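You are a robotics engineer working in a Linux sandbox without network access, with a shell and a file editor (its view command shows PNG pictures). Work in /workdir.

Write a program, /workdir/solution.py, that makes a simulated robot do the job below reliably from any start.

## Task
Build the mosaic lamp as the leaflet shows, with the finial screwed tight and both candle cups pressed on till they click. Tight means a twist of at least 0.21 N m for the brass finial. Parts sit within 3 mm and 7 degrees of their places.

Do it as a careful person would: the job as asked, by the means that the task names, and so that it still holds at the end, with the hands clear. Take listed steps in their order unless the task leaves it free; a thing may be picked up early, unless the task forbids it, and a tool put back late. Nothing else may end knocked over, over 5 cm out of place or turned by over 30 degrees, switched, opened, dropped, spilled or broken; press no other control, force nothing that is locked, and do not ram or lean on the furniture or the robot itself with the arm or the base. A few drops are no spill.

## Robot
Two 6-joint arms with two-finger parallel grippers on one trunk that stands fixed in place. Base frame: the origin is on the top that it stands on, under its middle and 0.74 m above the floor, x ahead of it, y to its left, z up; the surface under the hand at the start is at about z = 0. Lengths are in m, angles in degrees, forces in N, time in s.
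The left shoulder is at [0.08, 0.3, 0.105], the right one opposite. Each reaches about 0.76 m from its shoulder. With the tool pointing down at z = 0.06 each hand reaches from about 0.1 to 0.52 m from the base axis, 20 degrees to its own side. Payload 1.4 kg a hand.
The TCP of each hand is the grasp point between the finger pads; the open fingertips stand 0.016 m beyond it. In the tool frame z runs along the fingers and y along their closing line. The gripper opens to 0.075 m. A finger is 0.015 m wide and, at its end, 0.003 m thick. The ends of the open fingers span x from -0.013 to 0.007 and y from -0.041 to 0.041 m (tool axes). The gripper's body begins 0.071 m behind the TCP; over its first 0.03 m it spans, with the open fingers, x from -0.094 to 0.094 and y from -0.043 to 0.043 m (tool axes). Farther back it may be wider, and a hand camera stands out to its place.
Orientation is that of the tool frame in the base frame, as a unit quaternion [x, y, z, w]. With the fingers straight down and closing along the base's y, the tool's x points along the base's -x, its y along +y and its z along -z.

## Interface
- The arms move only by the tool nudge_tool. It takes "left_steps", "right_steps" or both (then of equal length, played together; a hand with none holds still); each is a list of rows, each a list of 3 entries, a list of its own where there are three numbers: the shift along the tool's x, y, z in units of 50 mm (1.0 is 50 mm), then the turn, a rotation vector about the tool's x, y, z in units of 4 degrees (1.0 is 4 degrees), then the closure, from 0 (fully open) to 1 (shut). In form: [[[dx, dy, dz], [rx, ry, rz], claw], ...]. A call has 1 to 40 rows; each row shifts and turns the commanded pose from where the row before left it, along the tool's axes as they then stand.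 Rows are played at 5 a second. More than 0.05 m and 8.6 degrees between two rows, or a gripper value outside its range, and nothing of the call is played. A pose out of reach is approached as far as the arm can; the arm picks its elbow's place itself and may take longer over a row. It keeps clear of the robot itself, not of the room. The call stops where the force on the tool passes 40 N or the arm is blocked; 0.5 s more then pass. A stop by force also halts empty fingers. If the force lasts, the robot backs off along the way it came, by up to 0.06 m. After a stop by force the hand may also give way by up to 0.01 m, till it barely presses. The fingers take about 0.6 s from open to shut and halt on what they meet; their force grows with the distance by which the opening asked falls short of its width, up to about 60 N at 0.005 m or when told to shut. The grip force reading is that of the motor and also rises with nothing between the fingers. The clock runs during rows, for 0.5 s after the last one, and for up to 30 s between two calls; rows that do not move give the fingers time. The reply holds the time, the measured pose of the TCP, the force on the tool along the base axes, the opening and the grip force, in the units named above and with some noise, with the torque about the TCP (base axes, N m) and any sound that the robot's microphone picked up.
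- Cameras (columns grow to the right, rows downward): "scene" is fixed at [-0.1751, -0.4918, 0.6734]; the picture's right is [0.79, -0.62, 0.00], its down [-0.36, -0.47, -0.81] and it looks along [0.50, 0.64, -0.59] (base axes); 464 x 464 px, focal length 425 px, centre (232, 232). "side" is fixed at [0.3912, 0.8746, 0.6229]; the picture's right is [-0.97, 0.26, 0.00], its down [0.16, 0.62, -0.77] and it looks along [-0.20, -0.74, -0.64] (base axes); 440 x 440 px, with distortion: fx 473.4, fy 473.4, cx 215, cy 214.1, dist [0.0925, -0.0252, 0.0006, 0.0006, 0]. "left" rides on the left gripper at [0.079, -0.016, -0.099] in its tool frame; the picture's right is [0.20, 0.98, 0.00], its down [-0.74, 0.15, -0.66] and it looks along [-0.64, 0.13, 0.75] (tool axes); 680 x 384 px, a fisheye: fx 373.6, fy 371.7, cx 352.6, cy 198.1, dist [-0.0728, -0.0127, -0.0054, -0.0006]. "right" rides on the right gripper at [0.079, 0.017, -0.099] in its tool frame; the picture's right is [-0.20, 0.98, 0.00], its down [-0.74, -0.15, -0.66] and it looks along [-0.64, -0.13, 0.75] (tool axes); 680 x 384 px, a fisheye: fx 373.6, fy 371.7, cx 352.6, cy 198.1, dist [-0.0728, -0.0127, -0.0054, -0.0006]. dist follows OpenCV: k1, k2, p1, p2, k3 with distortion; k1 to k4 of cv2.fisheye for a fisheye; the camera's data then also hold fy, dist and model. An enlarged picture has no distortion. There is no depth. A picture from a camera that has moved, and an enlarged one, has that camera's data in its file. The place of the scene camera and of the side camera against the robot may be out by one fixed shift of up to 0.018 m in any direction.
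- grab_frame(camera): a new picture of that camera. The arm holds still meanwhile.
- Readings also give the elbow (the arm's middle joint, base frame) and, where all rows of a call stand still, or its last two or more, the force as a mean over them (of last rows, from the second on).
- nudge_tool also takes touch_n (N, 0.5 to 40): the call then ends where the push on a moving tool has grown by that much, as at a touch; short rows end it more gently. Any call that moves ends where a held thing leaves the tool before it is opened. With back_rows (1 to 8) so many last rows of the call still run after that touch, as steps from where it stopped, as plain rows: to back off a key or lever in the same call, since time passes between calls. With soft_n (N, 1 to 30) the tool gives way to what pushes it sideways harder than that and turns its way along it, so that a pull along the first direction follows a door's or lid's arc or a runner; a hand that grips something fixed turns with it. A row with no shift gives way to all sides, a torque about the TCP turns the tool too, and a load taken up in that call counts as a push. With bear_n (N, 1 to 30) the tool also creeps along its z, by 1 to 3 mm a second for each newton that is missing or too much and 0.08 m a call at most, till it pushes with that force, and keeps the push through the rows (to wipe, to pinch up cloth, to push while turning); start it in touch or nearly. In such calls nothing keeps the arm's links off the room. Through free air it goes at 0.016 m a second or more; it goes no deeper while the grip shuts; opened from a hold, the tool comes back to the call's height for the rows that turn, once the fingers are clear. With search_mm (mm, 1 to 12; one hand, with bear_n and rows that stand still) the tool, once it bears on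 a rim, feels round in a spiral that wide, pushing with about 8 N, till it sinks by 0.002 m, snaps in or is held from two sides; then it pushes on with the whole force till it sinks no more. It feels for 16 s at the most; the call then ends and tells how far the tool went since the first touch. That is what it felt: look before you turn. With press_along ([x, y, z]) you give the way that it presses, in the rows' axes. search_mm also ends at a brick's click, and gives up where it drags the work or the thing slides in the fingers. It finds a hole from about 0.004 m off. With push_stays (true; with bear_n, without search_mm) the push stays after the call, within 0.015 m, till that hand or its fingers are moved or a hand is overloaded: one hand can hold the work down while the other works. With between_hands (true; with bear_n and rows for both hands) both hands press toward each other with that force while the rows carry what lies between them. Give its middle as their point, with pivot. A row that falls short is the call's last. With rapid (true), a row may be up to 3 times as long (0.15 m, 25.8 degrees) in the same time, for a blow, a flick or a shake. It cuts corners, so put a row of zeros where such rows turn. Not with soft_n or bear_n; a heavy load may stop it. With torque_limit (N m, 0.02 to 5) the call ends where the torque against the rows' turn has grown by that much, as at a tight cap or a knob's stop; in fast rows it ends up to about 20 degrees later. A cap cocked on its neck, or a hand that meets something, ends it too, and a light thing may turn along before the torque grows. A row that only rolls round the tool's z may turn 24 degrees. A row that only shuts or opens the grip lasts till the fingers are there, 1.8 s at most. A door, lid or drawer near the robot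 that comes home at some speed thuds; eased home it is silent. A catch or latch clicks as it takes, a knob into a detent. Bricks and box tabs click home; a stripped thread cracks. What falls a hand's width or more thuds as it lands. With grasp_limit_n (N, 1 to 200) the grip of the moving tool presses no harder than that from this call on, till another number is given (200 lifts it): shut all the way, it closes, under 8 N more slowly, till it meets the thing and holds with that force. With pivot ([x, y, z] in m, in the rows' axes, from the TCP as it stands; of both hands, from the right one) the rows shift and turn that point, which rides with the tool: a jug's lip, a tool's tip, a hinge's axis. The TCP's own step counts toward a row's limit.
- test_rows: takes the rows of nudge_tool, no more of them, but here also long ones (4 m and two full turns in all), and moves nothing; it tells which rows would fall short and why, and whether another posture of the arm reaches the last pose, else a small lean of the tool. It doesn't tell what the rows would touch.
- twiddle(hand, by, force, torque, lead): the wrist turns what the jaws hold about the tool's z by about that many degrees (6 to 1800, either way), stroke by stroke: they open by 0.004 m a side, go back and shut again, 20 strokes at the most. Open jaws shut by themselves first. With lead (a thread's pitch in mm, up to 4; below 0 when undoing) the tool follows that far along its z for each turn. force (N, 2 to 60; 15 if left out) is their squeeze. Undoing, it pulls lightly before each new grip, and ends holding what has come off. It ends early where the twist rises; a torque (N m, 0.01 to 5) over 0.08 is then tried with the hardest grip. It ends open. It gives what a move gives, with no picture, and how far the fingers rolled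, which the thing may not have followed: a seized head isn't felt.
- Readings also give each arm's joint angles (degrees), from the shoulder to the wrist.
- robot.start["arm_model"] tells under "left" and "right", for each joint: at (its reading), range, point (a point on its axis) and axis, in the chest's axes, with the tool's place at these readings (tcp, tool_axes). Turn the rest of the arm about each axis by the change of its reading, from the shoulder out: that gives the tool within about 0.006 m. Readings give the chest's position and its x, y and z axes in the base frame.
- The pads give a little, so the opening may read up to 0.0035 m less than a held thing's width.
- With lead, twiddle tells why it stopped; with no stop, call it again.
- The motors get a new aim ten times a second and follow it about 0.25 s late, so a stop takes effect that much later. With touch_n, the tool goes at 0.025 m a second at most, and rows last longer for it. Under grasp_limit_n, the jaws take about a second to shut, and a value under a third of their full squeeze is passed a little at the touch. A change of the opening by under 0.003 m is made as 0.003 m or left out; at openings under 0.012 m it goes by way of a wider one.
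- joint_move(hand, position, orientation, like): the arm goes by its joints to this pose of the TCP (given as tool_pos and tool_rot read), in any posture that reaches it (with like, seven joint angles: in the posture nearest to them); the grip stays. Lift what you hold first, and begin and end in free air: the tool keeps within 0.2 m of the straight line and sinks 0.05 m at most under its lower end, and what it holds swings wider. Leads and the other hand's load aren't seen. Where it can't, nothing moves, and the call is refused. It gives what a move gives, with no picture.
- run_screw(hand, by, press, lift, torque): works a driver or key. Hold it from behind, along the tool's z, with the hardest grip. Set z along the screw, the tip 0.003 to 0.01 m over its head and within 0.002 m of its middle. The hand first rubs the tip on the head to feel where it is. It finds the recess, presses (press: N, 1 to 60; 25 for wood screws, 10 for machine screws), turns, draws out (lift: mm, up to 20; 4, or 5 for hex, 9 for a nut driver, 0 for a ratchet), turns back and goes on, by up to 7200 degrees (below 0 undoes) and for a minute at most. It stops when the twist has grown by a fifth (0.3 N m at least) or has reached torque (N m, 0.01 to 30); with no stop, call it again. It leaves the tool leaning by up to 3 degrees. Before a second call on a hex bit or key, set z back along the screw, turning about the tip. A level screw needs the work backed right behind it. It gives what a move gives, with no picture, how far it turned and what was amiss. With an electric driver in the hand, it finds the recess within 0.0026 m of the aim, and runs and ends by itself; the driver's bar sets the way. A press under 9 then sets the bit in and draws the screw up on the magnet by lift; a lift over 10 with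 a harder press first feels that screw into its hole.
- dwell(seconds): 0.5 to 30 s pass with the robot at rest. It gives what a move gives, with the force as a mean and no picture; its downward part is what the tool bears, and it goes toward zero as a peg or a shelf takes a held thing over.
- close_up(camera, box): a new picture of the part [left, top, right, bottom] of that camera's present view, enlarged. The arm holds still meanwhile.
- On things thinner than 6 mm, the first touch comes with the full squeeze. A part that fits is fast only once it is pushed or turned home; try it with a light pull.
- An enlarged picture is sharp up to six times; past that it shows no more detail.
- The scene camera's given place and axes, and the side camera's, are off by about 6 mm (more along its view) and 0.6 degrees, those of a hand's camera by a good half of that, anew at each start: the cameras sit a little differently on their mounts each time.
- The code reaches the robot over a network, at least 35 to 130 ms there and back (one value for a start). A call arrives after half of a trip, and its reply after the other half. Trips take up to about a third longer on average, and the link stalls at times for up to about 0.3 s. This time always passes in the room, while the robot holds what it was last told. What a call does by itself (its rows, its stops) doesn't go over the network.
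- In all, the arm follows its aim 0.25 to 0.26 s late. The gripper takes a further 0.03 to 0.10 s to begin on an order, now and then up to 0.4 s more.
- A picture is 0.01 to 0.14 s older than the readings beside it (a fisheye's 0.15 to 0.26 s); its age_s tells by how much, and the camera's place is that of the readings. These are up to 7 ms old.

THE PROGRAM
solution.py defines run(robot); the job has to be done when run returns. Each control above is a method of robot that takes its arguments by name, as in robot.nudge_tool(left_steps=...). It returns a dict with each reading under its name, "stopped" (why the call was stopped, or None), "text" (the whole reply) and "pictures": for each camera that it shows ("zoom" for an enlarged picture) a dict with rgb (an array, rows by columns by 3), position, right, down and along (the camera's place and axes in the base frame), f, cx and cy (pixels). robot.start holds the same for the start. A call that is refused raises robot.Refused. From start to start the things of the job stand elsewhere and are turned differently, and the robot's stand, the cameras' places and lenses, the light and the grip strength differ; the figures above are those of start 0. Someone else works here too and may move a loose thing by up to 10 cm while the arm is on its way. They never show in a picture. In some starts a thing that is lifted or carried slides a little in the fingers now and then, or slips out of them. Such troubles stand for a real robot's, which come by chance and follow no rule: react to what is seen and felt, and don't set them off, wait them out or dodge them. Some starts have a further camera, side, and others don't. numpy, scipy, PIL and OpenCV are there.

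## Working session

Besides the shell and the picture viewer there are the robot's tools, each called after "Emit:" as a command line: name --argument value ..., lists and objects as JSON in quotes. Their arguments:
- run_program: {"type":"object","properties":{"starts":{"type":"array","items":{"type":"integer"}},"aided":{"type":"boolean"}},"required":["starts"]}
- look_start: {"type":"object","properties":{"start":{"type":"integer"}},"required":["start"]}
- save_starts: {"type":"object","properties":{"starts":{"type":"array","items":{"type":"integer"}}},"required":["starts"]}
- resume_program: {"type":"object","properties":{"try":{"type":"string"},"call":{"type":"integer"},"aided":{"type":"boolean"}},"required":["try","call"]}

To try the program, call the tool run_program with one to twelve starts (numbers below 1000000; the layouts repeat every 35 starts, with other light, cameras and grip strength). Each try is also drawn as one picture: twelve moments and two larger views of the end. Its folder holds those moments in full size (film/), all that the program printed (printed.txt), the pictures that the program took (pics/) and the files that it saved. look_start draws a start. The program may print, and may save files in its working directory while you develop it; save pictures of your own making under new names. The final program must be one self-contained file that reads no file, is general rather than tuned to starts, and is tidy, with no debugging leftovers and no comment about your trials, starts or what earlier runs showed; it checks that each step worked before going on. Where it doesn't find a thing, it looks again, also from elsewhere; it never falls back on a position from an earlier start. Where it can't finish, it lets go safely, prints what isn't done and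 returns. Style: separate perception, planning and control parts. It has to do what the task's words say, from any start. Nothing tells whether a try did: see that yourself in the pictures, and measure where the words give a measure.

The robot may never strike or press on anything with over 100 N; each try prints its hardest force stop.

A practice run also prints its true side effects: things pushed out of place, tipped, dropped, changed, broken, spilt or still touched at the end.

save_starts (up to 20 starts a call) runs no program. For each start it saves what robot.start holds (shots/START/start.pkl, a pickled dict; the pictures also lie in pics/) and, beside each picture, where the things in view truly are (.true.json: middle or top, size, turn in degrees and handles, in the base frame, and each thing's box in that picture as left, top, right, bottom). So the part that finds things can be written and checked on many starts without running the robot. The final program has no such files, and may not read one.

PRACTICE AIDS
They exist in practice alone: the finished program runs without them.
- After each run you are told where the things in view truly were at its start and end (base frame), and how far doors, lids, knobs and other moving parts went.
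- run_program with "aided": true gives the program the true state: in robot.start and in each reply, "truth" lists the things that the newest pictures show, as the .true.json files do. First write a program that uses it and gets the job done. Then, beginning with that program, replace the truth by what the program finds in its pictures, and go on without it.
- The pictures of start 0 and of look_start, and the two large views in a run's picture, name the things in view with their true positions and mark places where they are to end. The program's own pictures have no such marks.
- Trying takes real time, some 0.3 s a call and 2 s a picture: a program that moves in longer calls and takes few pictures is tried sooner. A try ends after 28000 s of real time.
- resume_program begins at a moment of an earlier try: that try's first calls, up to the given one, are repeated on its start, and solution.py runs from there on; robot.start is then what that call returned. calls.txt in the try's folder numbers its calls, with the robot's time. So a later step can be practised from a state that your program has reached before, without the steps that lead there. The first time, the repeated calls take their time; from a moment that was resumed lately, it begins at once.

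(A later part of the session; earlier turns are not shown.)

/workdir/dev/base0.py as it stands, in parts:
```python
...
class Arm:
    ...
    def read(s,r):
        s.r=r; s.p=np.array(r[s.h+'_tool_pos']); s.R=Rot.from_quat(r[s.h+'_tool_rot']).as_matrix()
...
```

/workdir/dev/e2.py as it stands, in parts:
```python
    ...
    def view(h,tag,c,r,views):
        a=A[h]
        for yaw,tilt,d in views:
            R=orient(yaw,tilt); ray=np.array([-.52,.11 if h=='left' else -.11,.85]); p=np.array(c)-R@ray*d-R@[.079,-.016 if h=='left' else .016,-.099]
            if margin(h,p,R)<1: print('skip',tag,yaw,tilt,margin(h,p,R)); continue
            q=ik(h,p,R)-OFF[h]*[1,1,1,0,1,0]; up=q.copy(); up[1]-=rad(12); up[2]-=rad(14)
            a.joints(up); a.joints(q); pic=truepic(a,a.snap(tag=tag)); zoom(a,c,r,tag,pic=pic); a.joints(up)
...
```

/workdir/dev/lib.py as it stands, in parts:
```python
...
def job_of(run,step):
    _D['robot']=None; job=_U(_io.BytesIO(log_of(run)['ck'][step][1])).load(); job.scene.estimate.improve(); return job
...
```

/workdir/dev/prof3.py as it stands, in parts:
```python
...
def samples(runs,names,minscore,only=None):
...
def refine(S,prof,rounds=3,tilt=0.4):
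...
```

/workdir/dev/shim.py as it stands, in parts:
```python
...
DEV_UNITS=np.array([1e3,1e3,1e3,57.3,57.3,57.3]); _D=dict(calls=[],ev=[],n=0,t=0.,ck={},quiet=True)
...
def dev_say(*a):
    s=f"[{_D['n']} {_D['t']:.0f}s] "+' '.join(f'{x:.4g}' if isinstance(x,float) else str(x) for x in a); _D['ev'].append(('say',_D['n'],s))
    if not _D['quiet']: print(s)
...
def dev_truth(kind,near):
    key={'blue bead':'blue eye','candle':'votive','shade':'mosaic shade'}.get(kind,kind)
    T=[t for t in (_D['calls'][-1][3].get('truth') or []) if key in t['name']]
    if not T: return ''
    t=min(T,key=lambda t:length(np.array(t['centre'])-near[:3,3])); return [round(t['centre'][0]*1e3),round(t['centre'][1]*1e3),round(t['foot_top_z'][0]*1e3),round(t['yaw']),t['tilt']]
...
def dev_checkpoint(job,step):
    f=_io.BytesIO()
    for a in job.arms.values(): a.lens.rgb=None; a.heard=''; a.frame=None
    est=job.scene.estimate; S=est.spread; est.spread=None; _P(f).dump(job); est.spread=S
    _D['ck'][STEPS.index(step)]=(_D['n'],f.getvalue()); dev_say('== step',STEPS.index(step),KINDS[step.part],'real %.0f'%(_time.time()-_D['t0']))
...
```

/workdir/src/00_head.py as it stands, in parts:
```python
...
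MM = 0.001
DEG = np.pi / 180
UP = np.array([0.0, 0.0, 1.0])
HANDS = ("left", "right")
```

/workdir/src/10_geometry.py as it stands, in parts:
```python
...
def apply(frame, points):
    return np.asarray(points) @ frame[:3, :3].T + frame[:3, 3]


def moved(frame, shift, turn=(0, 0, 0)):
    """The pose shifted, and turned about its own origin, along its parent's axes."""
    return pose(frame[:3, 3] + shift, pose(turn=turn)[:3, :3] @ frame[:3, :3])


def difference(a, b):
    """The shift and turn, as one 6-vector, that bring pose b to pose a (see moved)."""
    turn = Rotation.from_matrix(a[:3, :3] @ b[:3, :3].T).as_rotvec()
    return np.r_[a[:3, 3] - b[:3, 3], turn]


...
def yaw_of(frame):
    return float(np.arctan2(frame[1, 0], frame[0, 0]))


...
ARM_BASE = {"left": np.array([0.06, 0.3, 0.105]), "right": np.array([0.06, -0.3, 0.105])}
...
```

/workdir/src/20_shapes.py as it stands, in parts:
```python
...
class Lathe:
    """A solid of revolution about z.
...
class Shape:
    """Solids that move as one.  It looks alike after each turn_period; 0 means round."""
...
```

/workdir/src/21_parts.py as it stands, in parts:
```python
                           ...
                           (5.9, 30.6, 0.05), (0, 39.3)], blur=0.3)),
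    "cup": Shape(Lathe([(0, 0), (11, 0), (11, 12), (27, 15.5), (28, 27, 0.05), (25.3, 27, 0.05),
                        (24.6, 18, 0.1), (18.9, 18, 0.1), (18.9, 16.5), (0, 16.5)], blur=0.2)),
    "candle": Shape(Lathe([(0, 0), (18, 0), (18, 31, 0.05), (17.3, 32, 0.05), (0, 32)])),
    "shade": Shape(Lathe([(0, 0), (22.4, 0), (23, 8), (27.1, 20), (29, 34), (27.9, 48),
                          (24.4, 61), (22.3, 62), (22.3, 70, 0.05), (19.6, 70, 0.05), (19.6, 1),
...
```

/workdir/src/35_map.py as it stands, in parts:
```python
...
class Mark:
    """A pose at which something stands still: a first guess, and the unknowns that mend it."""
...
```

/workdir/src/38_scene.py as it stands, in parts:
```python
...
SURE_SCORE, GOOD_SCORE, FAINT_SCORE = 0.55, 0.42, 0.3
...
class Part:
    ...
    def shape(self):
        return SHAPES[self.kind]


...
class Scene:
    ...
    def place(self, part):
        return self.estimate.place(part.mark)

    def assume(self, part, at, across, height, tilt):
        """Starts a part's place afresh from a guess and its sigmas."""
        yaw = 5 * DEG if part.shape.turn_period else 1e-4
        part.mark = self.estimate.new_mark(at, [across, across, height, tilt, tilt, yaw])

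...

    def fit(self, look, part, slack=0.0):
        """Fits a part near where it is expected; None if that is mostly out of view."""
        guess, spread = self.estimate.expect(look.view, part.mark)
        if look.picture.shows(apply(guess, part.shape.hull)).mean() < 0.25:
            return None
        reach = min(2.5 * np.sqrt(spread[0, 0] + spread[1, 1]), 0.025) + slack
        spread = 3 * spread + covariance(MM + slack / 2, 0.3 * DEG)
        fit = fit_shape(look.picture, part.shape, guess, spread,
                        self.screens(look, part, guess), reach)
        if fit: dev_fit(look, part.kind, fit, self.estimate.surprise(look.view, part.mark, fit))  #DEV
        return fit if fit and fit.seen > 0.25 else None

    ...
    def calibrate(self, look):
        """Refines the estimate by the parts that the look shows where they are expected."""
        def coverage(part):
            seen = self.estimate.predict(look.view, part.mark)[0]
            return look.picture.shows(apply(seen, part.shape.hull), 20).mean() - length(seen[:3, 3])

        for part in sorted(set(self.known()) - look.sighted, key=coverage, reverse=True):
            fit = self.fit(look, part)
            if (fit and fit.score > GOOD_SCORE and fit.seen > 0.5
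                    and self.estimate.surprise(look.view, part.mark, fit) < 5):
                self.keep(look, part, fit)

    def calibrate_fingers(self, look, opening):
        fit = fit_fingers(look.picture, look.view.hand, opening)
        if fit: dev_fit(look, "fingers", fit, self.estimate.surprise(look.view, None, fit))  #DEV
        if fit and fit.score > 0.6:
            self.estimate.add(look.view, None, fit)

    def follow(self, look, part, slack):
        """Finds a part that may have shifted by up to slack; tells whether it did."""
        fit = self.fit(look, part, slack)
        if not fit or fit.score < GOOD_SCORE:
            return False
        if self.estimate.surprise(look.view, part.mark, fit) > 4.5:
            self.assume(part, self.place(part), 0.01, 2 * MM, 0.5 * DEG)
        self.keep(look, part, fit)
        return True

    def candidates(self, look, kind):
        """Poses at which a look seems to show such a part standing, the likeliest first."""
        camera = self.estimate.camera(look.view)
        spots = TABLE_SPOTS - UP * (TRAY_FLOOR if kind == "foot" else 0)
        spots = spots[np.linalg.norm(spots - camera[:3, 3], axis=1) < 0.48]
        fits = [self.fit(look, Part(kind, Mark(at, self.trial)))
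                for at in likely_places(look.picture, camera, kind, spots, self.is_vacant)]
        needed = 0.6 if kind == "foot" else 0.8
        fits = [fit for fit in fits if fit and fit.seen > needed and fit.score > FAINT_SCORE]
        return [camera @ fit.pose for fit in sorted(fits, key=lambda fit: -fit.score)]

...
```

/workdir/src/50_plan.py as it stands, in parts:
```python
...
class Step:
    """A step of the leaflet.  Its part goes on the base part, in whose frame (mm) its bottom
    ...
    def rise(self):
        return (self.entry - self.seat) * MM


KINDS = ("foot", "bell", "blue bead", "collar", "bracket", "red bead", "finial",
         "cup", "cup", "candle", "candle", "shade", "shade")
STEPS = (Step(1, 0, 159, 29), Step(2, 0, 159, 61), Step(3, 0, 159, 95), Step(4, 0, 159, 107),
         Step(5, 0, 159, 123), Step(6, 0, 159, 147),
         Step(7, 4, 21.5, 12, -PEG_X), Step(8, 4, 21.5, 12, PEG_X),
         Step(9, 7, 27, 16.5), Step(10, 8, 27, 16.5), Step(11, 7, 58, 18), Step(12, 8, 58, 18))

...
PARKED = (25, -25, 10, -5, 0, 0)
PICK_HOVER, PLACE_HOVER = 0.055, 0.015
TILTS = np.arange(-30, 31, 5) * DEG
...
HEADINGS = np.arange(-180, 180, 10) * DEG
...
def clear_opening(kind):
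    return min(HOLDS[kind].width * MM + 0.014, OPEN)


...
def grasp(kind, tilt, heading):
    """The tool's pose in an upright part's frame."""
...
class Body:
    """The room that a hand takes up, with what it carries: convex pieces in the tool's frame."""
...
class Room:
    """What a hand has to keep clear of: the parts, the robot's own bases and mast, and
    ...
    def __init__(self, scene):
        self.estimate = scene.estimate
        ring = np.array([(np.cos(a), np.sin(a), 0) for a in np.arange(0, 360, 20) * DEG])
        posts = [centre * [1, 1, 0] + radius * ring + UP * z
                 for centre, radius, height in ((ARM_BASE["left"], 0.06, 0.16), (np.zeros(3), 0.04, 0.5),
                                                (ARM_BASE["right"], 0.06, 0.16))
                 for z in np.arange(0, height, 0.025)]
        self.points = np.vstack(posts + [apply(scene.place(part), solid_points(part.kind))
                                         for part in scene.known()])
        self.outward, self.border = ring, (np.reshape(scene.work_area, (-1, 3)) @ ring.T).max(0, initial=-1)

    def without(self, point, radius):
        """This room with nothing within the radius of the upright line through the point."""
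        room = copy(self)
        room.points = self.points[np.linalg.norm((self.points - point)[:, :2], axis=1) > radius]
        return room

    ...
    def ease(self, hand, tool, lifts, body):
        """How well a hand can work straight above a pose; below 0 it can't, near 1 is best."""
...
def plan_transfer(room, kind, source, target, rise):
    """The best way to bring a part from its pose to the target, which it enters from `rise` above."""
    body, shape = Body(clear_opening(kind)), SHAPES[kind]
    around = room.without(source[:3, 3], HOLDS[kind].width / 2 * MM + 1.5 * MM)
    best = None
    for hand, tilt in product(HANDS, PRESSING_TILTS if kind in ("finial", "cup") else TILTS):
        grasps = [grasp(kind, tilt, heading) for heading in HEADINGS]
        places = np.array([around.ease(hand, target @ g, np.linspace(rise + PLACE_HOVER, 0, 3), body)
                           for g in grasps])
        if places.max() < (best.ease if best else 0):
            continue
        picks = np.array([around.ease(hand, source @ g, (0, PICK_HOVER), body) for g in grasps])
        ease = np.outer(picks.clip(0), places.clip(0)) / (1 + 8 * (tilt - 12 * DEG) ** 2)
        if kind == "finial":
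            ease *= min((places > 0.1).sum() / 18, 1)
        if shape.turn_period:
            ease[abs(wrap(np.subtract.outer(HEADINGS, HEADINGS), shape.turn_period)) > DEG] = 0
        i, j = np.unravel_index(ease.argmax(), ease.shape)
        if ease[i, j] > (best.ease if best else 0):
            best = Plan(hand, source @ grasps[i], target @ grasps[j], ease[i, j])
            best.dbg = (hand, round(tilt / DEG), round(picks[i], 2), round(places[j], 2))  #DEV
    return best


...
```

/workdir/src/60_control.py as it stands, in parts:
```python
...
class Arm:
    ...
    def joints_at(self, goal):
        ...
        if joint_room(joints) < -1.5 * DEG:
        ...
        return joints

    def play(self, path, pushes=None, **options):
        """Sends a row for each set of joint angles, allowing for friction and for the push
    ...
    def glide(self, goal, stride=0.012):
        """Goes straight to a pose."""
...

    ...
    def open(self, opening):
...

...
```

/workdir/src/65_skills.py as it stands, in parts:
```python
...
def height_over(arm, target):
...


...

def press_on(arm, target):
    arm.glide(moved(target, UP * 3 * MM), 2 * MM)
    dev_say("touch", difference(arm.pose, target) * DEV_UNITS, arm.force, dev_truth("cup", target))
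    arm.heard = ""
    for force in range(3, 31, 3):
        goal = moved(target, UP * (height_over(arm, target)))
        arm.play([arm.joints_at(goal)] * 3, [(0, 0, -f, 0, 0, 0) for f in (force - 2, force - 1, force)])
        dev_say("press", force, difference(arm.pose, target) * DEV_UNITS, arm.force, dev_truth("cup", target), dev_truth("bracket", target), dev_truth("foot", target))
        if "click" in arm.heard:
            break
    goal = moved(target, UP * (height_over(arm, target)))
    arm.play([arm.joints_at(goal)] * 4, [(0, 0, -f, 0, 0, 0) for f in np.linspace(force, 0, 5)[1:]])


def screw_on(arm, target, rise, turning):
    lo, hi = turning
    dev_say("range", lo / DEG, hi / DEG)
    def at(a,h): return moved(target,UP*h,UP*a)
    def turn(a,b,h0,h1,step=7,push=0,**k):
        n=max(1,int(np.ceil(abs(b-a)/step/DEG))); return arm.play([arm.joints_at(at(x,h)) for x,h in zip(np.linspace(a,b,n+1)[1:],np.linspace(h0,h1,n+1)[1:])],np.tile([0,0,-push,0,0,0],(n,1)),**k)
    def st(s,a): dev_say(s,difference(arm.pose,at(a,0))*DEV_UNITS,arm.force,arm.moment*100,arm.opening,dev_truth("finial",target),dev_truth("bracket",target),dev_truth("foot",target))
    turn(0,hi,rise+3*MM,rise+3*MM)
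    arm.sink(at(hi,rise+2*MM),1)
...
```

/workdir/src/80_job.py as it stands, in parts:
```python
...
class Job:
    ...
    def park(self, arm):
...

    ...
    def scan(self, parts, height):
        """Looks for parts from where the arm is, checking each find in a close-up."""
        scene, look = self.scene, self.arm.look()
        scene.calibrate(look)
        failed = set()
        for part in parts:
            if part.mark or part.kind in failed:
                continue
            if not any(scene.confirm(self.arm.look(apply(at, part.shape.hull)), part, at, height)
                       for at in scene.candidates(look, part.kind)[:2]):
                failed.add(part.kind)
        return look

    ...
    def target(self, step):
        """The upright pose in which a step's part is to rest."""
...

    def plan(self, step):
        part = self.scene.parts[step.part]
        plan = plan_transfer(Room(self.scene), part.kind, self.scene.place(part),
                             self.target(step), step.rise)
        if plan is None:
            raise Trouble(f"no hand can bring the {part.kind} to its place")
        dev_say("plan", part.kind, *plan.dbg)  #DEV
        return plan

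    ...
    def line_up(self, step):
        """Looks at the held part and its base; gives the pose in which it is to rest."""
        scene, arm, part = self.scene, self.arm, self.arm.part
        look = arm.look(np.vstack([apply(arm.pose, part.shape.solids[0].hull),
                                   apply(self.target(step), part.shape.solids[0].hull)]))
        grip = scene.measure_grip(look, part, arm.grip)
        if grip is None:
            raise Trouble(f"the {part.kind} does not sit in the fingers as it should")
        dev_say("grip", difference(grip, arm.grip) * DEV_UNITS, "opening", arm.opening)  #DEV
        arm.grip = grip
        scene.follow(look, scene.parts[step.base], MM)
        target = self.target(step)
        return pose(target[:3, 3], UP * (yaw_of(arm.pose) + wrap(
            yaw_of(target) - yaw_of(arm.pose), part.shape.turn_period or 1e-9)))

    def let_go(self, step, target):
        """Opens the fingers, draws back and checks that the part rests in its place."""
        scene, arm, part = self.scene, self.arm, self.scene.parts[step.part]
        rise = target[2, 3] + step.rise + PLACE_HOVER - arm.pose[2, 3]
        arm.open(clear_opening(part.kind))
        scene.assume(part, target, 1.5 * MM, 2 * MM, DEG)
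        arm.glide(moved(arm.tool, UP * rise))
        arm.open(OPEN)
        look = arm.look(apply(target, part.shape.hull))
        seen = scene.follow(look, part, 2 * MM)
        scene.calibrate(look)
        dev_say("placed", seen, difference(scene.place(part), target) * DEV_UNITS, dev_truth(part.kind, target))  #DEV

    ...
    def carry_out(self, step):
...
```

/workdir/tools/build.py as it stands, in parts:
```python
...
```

View /tmp/a.png

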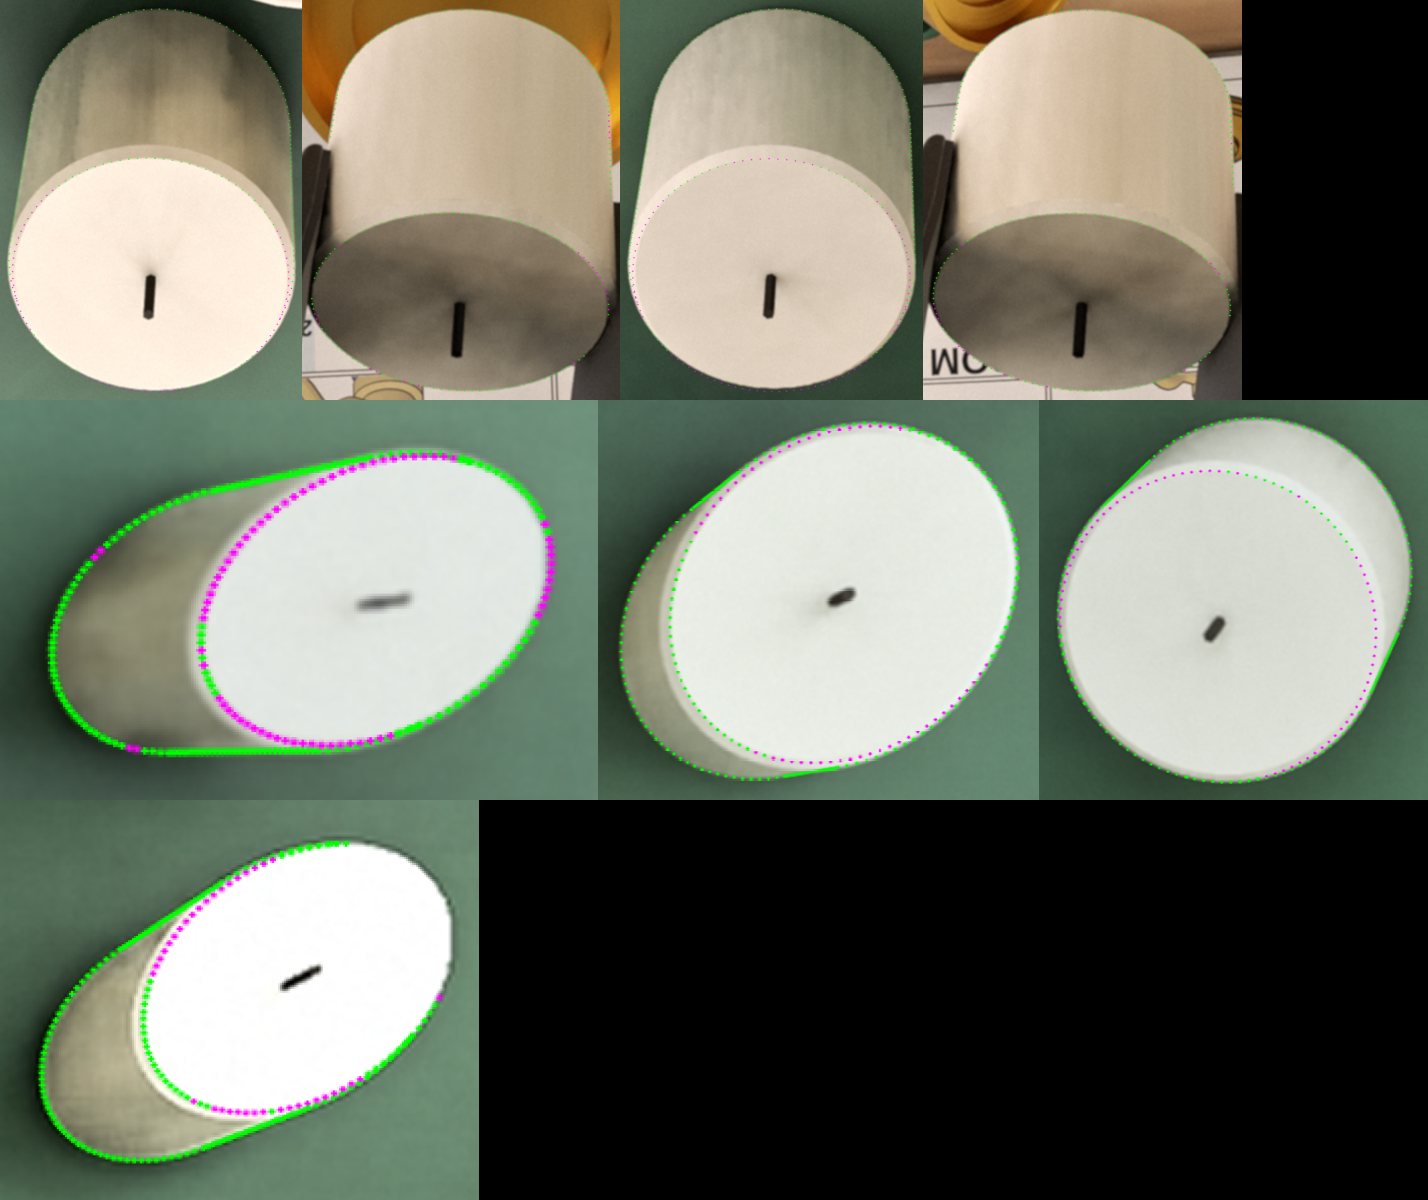

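```bash
cd /workdir && cat > /tmp/t.py <<'E'
exec(open('/workdir/dev/prof3.py').read())
R=('010_start7','010_start3','010_start10')
S=samples(R,('candle','new candle','held candle'),0.5)
f=refine(S,[(0,0),(18,0),(18,30.5,.05),(17.1,32,.05),(0,32)],2)
for r,k in (('010_start3',6),('010_start7',6)):
  job=job_of(r,k); sc=job.scene; room=Room(sc); kind='cup'
  for pi in (7,8):
    source=sc.place(sc.parts[pi]); body=Body(clear_opening(kind)); around=room.without(source[:3,3],29.5*MM); print(r,source[:3,3]/MM)
    for h in HANDS:
        print(' pick',h,[(t,round(max(around.ease(h,source@grasp(kind,t*DEG,a),(0,PICK_HOVER),body) for a in HEADINGS),2).__float__()) for t in range(-10,36,5)])
  for st in STEPS[6:8]:
    for h in HANDS:
        print(' place',job.target(st)[:2,3]/MM,h,[(t,round(max(around.ease(h,job.target(st)@grasp(kind,t*DEG,a),(0,0.035),body) for a in HEADINGS),2).__float__()) for t in range(-10,36,5)])
E
python3 /tmp/t.py; sed -n '/== step 8/,/== step 9/p;/== step 10/,/== step 11/p' runs/010_start7/say.txt | cut -c1-150
```

```text
scores [0.68 0.71 0.76 0.63 0.7  0.63 0.72 0.77 0.66 0.78 0.79 0.72]
scores [0.75 0.71 0.71 0.61 0.65 0.65 0.73 0.71 0.66 0.8  0.7  0.7 ]
   1 604 agree 0.95 [18.01, 0.36]
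   2 947 agree 0.93 [17.99, 30.43, 0.05]
   3 1251 agree 0.39 [17.51, 31.81, 0.05]
010_start3 [ 162.78 -283.96    3.52]
 pick left [(-10, -1.0), (-5, -1.0), (0, -1.0), (5, -1.0), (10, -1.0), (15, -1.0), (20, -1.0), (25, -1.0), (30, -1.0), (35, -1.0)]
 pick right [(-10, -1.0), (-5, -1.0), (0, -1.0), (5, -1.0), (10, -1.0), (15, -1.0), (20, -1.0), (25, -1.0), (30, -1.0), (35, -1.0)]
[429 713s] == step 8 candle real 1102
[429 713s] plan candle left 15 0.79 0.61
[437 726s] shut 0.0348 [ 0.  -0.6 -1.9  0.1  0.1 -0. ]
[441 735s] grip [-2.   0.2  0.5 -0.   0.3 -0. ] opening 0.0348
[445 740s] above [-0.2  0.5  0.2  0.1 -0.2  0.1]
[446 742s] lower 4.703 [ 0.4 -0.1  4.9  0.1 -0.2  0.1] [0.7 0.2 0.7]
[447 743s] lower -2.5 [-0.3 -0.  -0.1  0.1 -0.4  0. ] [0.2 0.  1. ]
[452 748s] placed False [0. 0. 0. 0. 0. 0.] [340, 260, 137, -99, 6]
[452 748s] == step 9 candle real 1139
[475 783s] == step 10 shade real 1175
[475 783s] plan shade left 20 0.83 0.62
[484 797s] shut 0.0576 [-0.2  0.5 -2.   0.4  0.3 -0. ]
[488 806s] grip [-0.7 -0.1 -1.4 -0.1  0.1  0. ] opening 0.0576
[492 811s] above [-0.6 -0.3 -0.4 -0.2 -0.   0.3]
[493 812s] lower 33.64 [-0.3 -0.2 33.  -0.1  0.   0.2] [0.4 0.  1.1]
[494 814s] lower 18.98 [-0.  -0.1 18.5 -0.1 -0.   0.2] [ 1.4 -0.7 -0.2]
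[495 816s] lower 4.469 [-0.6 -0.5  4.7 -0.1 -0.1  0.1] [0.2 0.1 0.2]
[496 818s] lower -2.5 [-0.  -0.4 -1.  -0.  -0.2  0.1] [0.5 0.2 0.6]
[501 822s] placed True [ 0.3  0.  -0.2  0.1  0.1  0. ] [341, 260, 140, -71, 0]
[501 822s] == step 11 shade real 1221Traceback (most recent call last):
  File "/tmp/t.py", line 8, in <module>
    source=sc.place(sc.parts[pi]); body=Body(clear_opening(kind)); around=room.without(source[:3,3],29.5*MM); print(r,source[:3,3]/MM)
  File "/workdir/src/38_scene.py", line 48, in place
    return self.estimate.place(part.mark)
           ~~~~~~~~~~~~~~~~~~~^^^^^^^^^^^
  File "/workdir/src/35_map.py", line 60, in place
    return moved(mark.guess, *self.values[mark.unknowns].reshape(2, 3))
                 ^^^^^^^^^^
AttributeError: 'NoneType' object has no attribute 'guess'
```

```bash
cd /workdir && python3 - <<'E'
p='src/21_parts.py'; s=open(p).read()
a=s.index('    "cup": Shape'); b=s.index('    "shade": Shape')
s=s[:a]+'''    "cup": Shape(Lathe([(0, 0), (10.6, 0), (10.6, 12), (27.1, 14.7), (28, 27, 0.05), (25.65, 26.9, 0.05),
                        (24.8, 19.9, 0.15), (18.6, 19.95, 0.05), (18.6, 16), (0, 16)], blur=0.2)),
    "candle": Shape(Lathe([(0, 0.3), (18, 0.3), (18, 30.45, 0.05), (17.2, 32, 0.2), (0, 32)]),
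                    Lathe([(0, 31.5), (0.6, 31.5), (0.6, 38.5), (0, 38.5)], blur=0.05)),
'''+s[b:]
open(p,'w').write(s)
p='src/50_plan.py'; s=open(p).read()
s=s.replace("Step(9, 7, 27, 16.5), Step(10, 8, 27, 16.5), Step(11, 7, 58, 18), Step(12, 8, 58, 18))","Step(9, 7, 20, 16), Step(10, 8, 20, 16), Step(11, 7, 48, 20), Step(12, 8, 48, 20))")
s=s.replace('''        return (self.entry - self.seat) * MM
''','''        return (self.entry - self.seat) * MM

    @property
    def hover(self):
        """How far over its seat the part is held for the camera to see both it and the base."""
        return self.rise + (0.015 if KINDS[self.base] == "foot" else 0.027)
''')
s=s.replace("PICK_HOVER, PLACE_HOVER = 0.055, 0.015","PICK_HOVER = 0.055").replace("np.linspace(rise + PLACE_HOVER, 0, 3)","np.linspace(rise, 0, 3)")
s=s.replace('''        posts = [centre * [1, 1, 0] + radius * ring + UP * z
                 for centre, radius, height in ((ARM_BASE["left"], 0.06, 0.16), (np.zeros(3), 0.04, 0.5),
                                                (ARM_BASE["right"], 0.06, 0.16))
''','''        left, right = (apply(self.estimate.base(hand), ARM_BASE[hand]) * [1, 1, 0] for hand in HANDS)
        posts = [centre + radius * ring + UP * z
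                 for centre, radius, height in ((left, 0.06, 0.16), (right, 0.06, 0.16),
                                                ((left + right) / 2 - [0.06, 0, 0], 0.04, 0.5))
''')
open(p,'w').write(s)
p='src/38_scene.py'; s=open(p).read()
s=s.replace('''    def fit(self, look, part, slack=0.0):
        """Fits a part near where it is expected; None if that is mostly out of view."""''','''    def fit(self, look, part, least_seen, slack=0.0):
        """Fits a part near where it is expected; None if too little of it would be in view."""''')
s=s.replace("part.shape.hull)).mean() < 0.25:","part.shape.hull)).mean() < 0.8 * least_seen:").replace("fit.seen > 0.25 else","fit.seen > least_seen else")
s=s.replace('''            fit = self.fit(look, part)
            if (fit and fit.score > GOOD_SCORE and fit.seen > 0.5
''','''            fit = self.fit(look, part, 0.3 if part.built_in else 0.5)
            if (fit and fit.score > GOOD_SCORE
''')
s=s.replace("fit = self.fit(look, part, slack)","fit = self.fit(look, part, 0.08, slack)")
s=s.replace('''        fits = [self.fit(look, Part(kind, Mark(at, self.trial)))
''','''        fits = [self.fit(look, Part(kind, Mark(at, self.trial)), 0.6 if kind == "foot" else 0.8)
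''').replace('''        needed = 0.6 if kind == "foot" else 0.8
''','').replace("if fit and fit.seen > needed and fit.score","if fit and fit.score")
open(p,'w').write(s)
p='src/80_job.py'; s=open(p).read()
s=s.replace("step.rise + PLACE_HOVER","step.hover").replace("self.target(step), step.rise)","self.target(step), step.hover)")
s=s.replace('''        scene, arm, part = self.scene, self.arm, self.arm.part
        look = arm''','''        scene, arm, part = self.scene, self.arm, self.arm.part
        base = scene.parts[step.base]
        before = self.target(step)  #DEV
        if base.kind != "foot":
            scene.assume(base, scene.place(base), 0.5 * MM, 0.7 * MM, 0.5 * DEG)
            scene.calibrate(arm.look())
        look = arm''')
s=s.replace('''        scene.follow(look, scene.parts[step.base], MM)
        target = self.target(step)
''','''        seen = scene.follow(look, base, MM)
        target = self.target(step)
        dev_say("base", seen, difference(target, before) * DEV_UNITS, "from foot", difference(target, scene.place(scene.parts[0])) * DEV_UNITS, yaw_of(scene.place(base)) / DEG, "play", scene.estimate.values[look.view.play] / DEG * 10)  #DEV
''')
s=s.replace('''        scene.calibrate(look)
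        dev_say("placed"''','''        part.built_in = True
        scene.calibrate(look)
        dev_say("placed"''')
open(p,'w').write(s)
p='src/65_skills.py'; s=open(p).read()
a=s.index('def press_on'); b=s.index('def screw_on')
s=s[:a]+'''def press_on(arm, target):
    def say(s): dev_say(s, difference(arm.pose, target) * DEV_UNITS, arm.force, dev_truth("cup", target), dev_truth("bracket", target), dev_truth("foot", target))
    say("start"); arm.heard = ""
    for h in (10, 8, 6, 4, 2, 0):
        arm.glide(moved(target, UP * h * MM), 2 * MM); say(f"down {h}")
        if height_over(arm, target) > h * MM + 3 * MM: break
    for force in range(3, 28, 3):
        goal = moved(target, UP * (height_over(arm, target)))
        arm.play([arm.joints_at(goal)] * 3, [(0, 0, -f, 0, 0, 0) for f in (force - 2, force - 1, force)])
        say(f"press {force}")
        if "snap" in arm.heard:
            break
    goal = moved(target, UP * (height_over(arm, target)))
    arm.play([arm.joints_at(goal)] * 4, [(0, 0, -f, 0, 0, 0) for f in np.linspace(force, 0, 5)[1:]])


'''+s[b:]
open(p,'w').write(s)
E
cat > dev/x_go.py <<'E'

def dev_resume(job,k):
    for p in job.scene.parts[:k+1]: p.built_in=True
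    for a in job.arms.values(): a.has_moved=True
    for step in STEPS[k:]:
        dev_checkpoint(job, step)
        job.carry_out(step)
    job.park(job.arm)
E
python3 tools/build.py resume 010_start7 6 dev/x_go.py
```

```text
resume at call 361
1701 lines
```

Emit:
resume_program --try "010_start7" --call 361 --aided true

```text
start 7: the program ran to its end; ended at 856 s after 166 calls; force stops 0; side effects: none; picture: runs/011_start7/film.png
truly, at the start (base frame, m): brass bell middle [0.385, 0.52, 0.02], turned -90.0 degrees; blue eye bead middle [0.235, 0.44, 0.021], turned -90.0 degrees; brass collar middle [0.385, 0.36, 0.01], turned -90.0 degrees; two-armed bracket middle [0.31, 0.445, 0.016], turned -90.0 degrees; red bead middle [0.235, 0.525, 0.016], turned -90.0 degrees; votive candle middle [0.303, -0.038, 0.02], turned -90.0 degrees; mosaic shade middle [0.385, -0.039, 0.039], turned -90.0 degrees; votive candle middle [0.289, -0.09, 0.02], turned -177.0 degrees; mosaic shade middle [0.384, -0.149, 0.039], turned -90.0 degrees; brass finial middle [0.235, 0.36, 0.024], turned 90.0 degrees; candle cup middle [0.223, -0.038, 0.018], turned 90.0 degrees; candle cup middle [0.222, -0.148, 0.018], turned 90.0 degrees; orange napkin middle [0.369, -0.317, 0.018], its own corners [[0.377, -0.298, 0.001], [0.471, -0.343, 0.001], [0.281, -0.307, 0.04], [0.233, -0.303, 0.001]], 22% lying open; lamp foot middle [0.335, 0.18, 0.08], turned -90.0 degrees; green stem tray middle [0.31, 0.445, 0.007], turned -90.0 degrees; lamp leaflet middle [0.551, 0.152, 0.133], turned -91.0 degrees
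truly, at the end (base frame, m): brass bell middle [0.334, 0.18, 0.046], turned -150.0 degrees; blue eye bead middle [0.335, 0.18, 0.079], turned -161.0 degrees; brass collar middle [0.334, 0.18, 0.102], turned -112.0 degrees; two-armed bracket middle [0.335, 0.18, 0.12], turned 85.0 degrees; red bead middle [0.334, 0.181, 0.136], turned 166.0 degrees; votive candle middle [0.327, 0.1, 0.153], turned -103.0 degrees; mosaic shade middle [0.341, 0.259, 0.175], turned -72.0 degrees; votive candle middle [0.34, 0.26, 0.153], turned -98.0 degrees; mosaic shade middle [0.328, 0.101, 0.175], turned -82.0 degrees; brass finial middle [0.335, 0.18, 0.167], turned 47.0 degrees; candle cup middle [0.328, 0.1, 0.133], turned 80.0 degrees; candle cup middle [0.341, 0.26, 0.133], turned 135.0 degrees; green stem tray middle [0.31, 0.445, 0.007], turned -90.0 degrees; orange napkin middle [0.369, -0.317, 0.018], its own corners [[0.377, -0.298, 0.001], [0.471, -0.343, 0.001], [0.281, -0.307, 0.04], [0.233, -0.303, 0.001]], 22% lying open; lamp foot middle [0.335, 0.18, 0.08], turned -90.0 degrees; green shade tray middle [0.305, -0.093, 0.007], turned -90.0 degrees
[526 853s] placed True [-0.1  0.4 -1.7  0.1  0.   0. ] [328, 101, 140, -82, 0] | real 355 s
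```

```bash
cd /workdir && cat > dev/say.sh <<'E'
#!/bin/bash
# say.sh RUN [grep -v pattern]
grep -v "^ ${2:+\|$2}" /workdir/runs/$1/say.txt | sed 's/  */ /g; s/, /,/g; s/\[ /[/g; s/ \]/]/g; s/\. / /g; s/\.\]/]/g; s/ [0-9]*s\]/]/' | cut -c1-200
E
chmod +x dev/say.sh; dev/say.sh 011_start7 'shut\|above'
```

```text
[361] == step 6 cup real 0
[361] plan cup left 17 0.83 0.7
[374] grip [1 -0.3 0.9 -0.1 0.4 0] opening 0.0562
[374] base True [1.1 0 -0.5 0 0 0] from foot [6.6 79.5 118 0.1 -0 87.8] -94.65 play [-0.3 -0.1 0.1 0.8 -0.4 -0.5]
[378] start [-0.2 -0.6 12.5 -0 -0.1 0.1] [0.4 0.4 -0.1] [343,258,130,137,0] [335,180,107,85,0] [335,180,0,-90,0]
[379] down 10 [-0.2 -0.3 10.6 0.1 -0.1 -0] [0.3 -0.8 1.1] [343,258,128,137,0] [335,180,107,85,0] [335,180,0,-90,0]
[380] down 8 [-0.8 0.5 9.4 0.2 -0 0.1] [1.6 0.3 2.2] [342,259,127,137,0] [335,180,107,85,0] [335,180,0,-90,0]
[381] down 6 [-1.4 1.3 8.2 0.3 -0.2 0.2] [-0.2 0.1 2.2] [341,259,125,137,1] [335,180,107,85,0] [335,180,0,-90,0]
[382] down 4 [-1.6 1.3 7.2 0.3 -0.2 0.1] [0.9 0.8 5.2] [341,259,125,137,1] [335,180,107,85,0] [335,180,0,-90,0]
[383] press 3 [-1.9 1 7.3 0.3 0.1 -0] [0.5 0.4 3] [342,259,125,137,1] [335,180,107,85,0] [335,180,0,-90,0]
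[384] press 6 [-2.1 1 6.8 0.3 0.2 -0.1] [0.1 0.2 5.5] [342,259,124,136,1] [335,180,107,85,0] [335,180,0,-90,0]
[385] press 9 [-1.9 0.8 5.9 0.4 0.3 -0.2] [-0.9 0.9 6.1] [342,259,124,136,1] [335,180,107,85,0] [335,180,0,-90,0]
[386] press 12 [-2.4 0.9 4.5 0.3 0.3 -0.2] [-1.5 0.6 9.6] [341,260,122,136,1] [335,180,107,85,0] [335,180,0,-90,0]
[387] press 15 [-2.1 1.8 3.3 0.3 0.1 -0.1] [0.3 -0.4 15.3] [341,260,122,136,1] [335,180,107,85,0] [335,180,0,-90,0]
[388] TEXT heard: snap
[388] press 18 [-2.8 2.2 -0.5 0.4 0.8 0] [0 0.4 16.6] [341,260,120,135,0] [335,180,107,85,0] [335,180,0,-90,0]
[394] placed True [-0.6 1.1 1.8 -0.1 -0.3 -0] [341,260,120,135,0]
[394] == step 7 cup real 78
[394] plan cup left 17 0.82 0.76
[407] grip [1.5 -0.2 -0.8 -0.2 0.1 0.1] opening 0.0552
[407] base True [-0.5 0.2 -0.3 0 0 0] from foot [-7.1 -79.6 118.6 0.1 -0 87.8] -95.19 play [-0.9 0 -0 -0.1 -0.1 -0.2]
[411] start [-0.3 0.1 12.2 -0.1 0.1 0.3] [0.6 -0.9 0] [329,99,132,80,0] [335,180,107,85,0] [335,180,0,-90,0]
[412] down 10 [-0.2 0.8 10.8 0.1 0 -0.1] [0.6 -0.8 -0.1] [329,100,130,80,0] [335,180,107,85,0] [335,180,0,-90,0]
[413] down 8 [-0.9 1.1 8.1 0.1 0.1 -0.1] [1.2 -0.6 0.2] [328,100,127,80,0] [335,180,107,85,0] [335,180,0,-90,0]
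[414] down 6 [-0.8 1.1 7.6 0.1 0.1 -0] [1.2 -1.2 1] [328,100,127,80,0] [335,180,107,85,0] [335,180,0,-90,0]
[415] down 4 [-1 0.7 6.7 0 0.1 -0.1] [0.8 -0.4 2.3] [328,100,126,80,0] [335,180,107,85,0] [335,180,0,-90,0]
[416] down 2 [-1 0.7 6.2 0 -0 -0.1] [0.5 -0.7 2.8] [328,100,126,80,0] [335,180,107,85,0] [335,180,0,-90,0]
[417] press 3 [-1 0.8 6.3 0.1 0 -0.1] [-0.9 0.6 1.1] [328,100,126,80,0] [335,180,107,85,0] [335,180,0,-90,0]
[418] press 6 [-1.2 1 5.6 0.3 0.3 -0] [0.1 -0.3 3.8] [328,100,125,80,0] [335,180,107,85,0] [335,180,0,-90,0]
[419] press 9 [-1.1 1.2 4.6 0.3 0.2 -0.1] [-0.2 1 5.3] [328,100,125,80,0] [335,180,107,85,0] [335,180,0,-90,0]
[420] press 12 [-1.2 1.5 3 0.2 0.2 -0] [0.3 -0.1 11.4] [328,100,123,80,0] [335,180,107,85,0] [335,180,0,-90,0]
[421] press 15 [-1.1 1.7 2.2 0.2 0.2 -0.1] [0.2 0.2 12.6] [328,100,123,80,0] [335,180,107,85,0] [335,180,0,-90,0]
[422] TEXT heard: snap
[422] press 18 [-1.5 1.6 -1.2 0.4 0.4 -0.1] [-0.2 0.7 15.8] [328,100,120,80,0] [335,180,107,85,0] [335,180,0,-90,0]
[428] placed True [-0.5 0.6 0.8 -0.1 0.1 0] [328,100,120,80,0]
[428] == step 8 candle real 155
[428] plan candle left 15 0.79 0.57
[441] grip [-1.4 0 0 0.3 0.4 -0.1] opening 0.0348
[441] base True [-0.2 -0.9 0.5 0 0 0] from foot [5.4 79.4 136.4 0.1 -0 87.8] 48.2 play [-0.8 0 -0 0 0.3 -0.5]
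[446] lower -2.218 [1.1 0 -1.1 -0.1 -0.4 0] [-0.6 0.1 -0.6]
[451] placed True [0.1 -0.2 -0.3 0.3 0.3 0] [340,260,137,-98,0]
[451] == step 9 candle real 200
[451] plan candle left 20 0.84 0.62
[465] grip [-1.8 0.2 -0.6 0.1 0 -0] opening 0.035
[465] base True [-0.1 -0.4 0.6 0 0 0] from foot [-8.2 -79.4 135.9 0.1 -0 87.8] -12.01 play [-0.2 -0.4 -0.2 0.5 -0.2 -0.1]
[470] lower -2.5 [0.7 -0.8 -0.8 -0.3 -0.3 -0.1] [0.8 -1 1.9]
[475] placed True [0.1 -0.2 -0.5 0.2 0.8 -0] [327,100,137,-103,0]
[475] == step 10 shade real 243
[475] plan shade left 25 0.85 0.74
[488] grip [-1.5 -0 -1.5 -0.1 0.3 0.1] opening 0.0576
[488] base True [-0.2 -0.1 0.2 0 0 0] from foot [5 79.1 140.3 0.1 -0 87.8] 48.2 play [-0.4 -0.1 0 0.4 -0.5 -0.3]
[493] lower 21.37 [0.1 0.5 21.2 0 -0 0.1] [-2.1 -0.6 -1.8]
[494] lower 7.151 [-0.1 0.2 6.3 0.1 0.2 0] [2.1 0.2 1.4]
[495] lower -2.5 [0.2 0.2 -2 0 0 0] [-0.5 -0.8 1.9]
[500] placed True [0.8 -0 -1.2 0 -0.1 0] [341,259,140,-72,0]
[500] == step 11 shade real 296
[500] plan shade left 30 0.87 0.79
[514] grip [0.8 -0 2.7 -0.3 0.7 0.1] opening 0.0562
[514] base True [0.2 0.3 0.5 0 0 0] from foot [-7.8 -78.9 140.2 0.1 -0 87.8] -12.01 play [-0.4 -0 -0.1 -0.6 -0.2 0.2]
[519] lower 21.77 [0.2 0.2 22.1 -0.4 -0.1 0.2] [0.2 -0.6 -0.2]
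[520] lower 8.109 [0.5 0.4 7.9 -0.3 -0.2 -0] [0.3 -0.6 -0.4]
[521] lower -2.5 [0.4 0.8 -2 -0.3 -0.3 0.1] [-0.8 0.7 -2.2]
[526] placed True [-0.1 0.4 -1.7 0.1 0 0] [328,101,140,-82,0]
```

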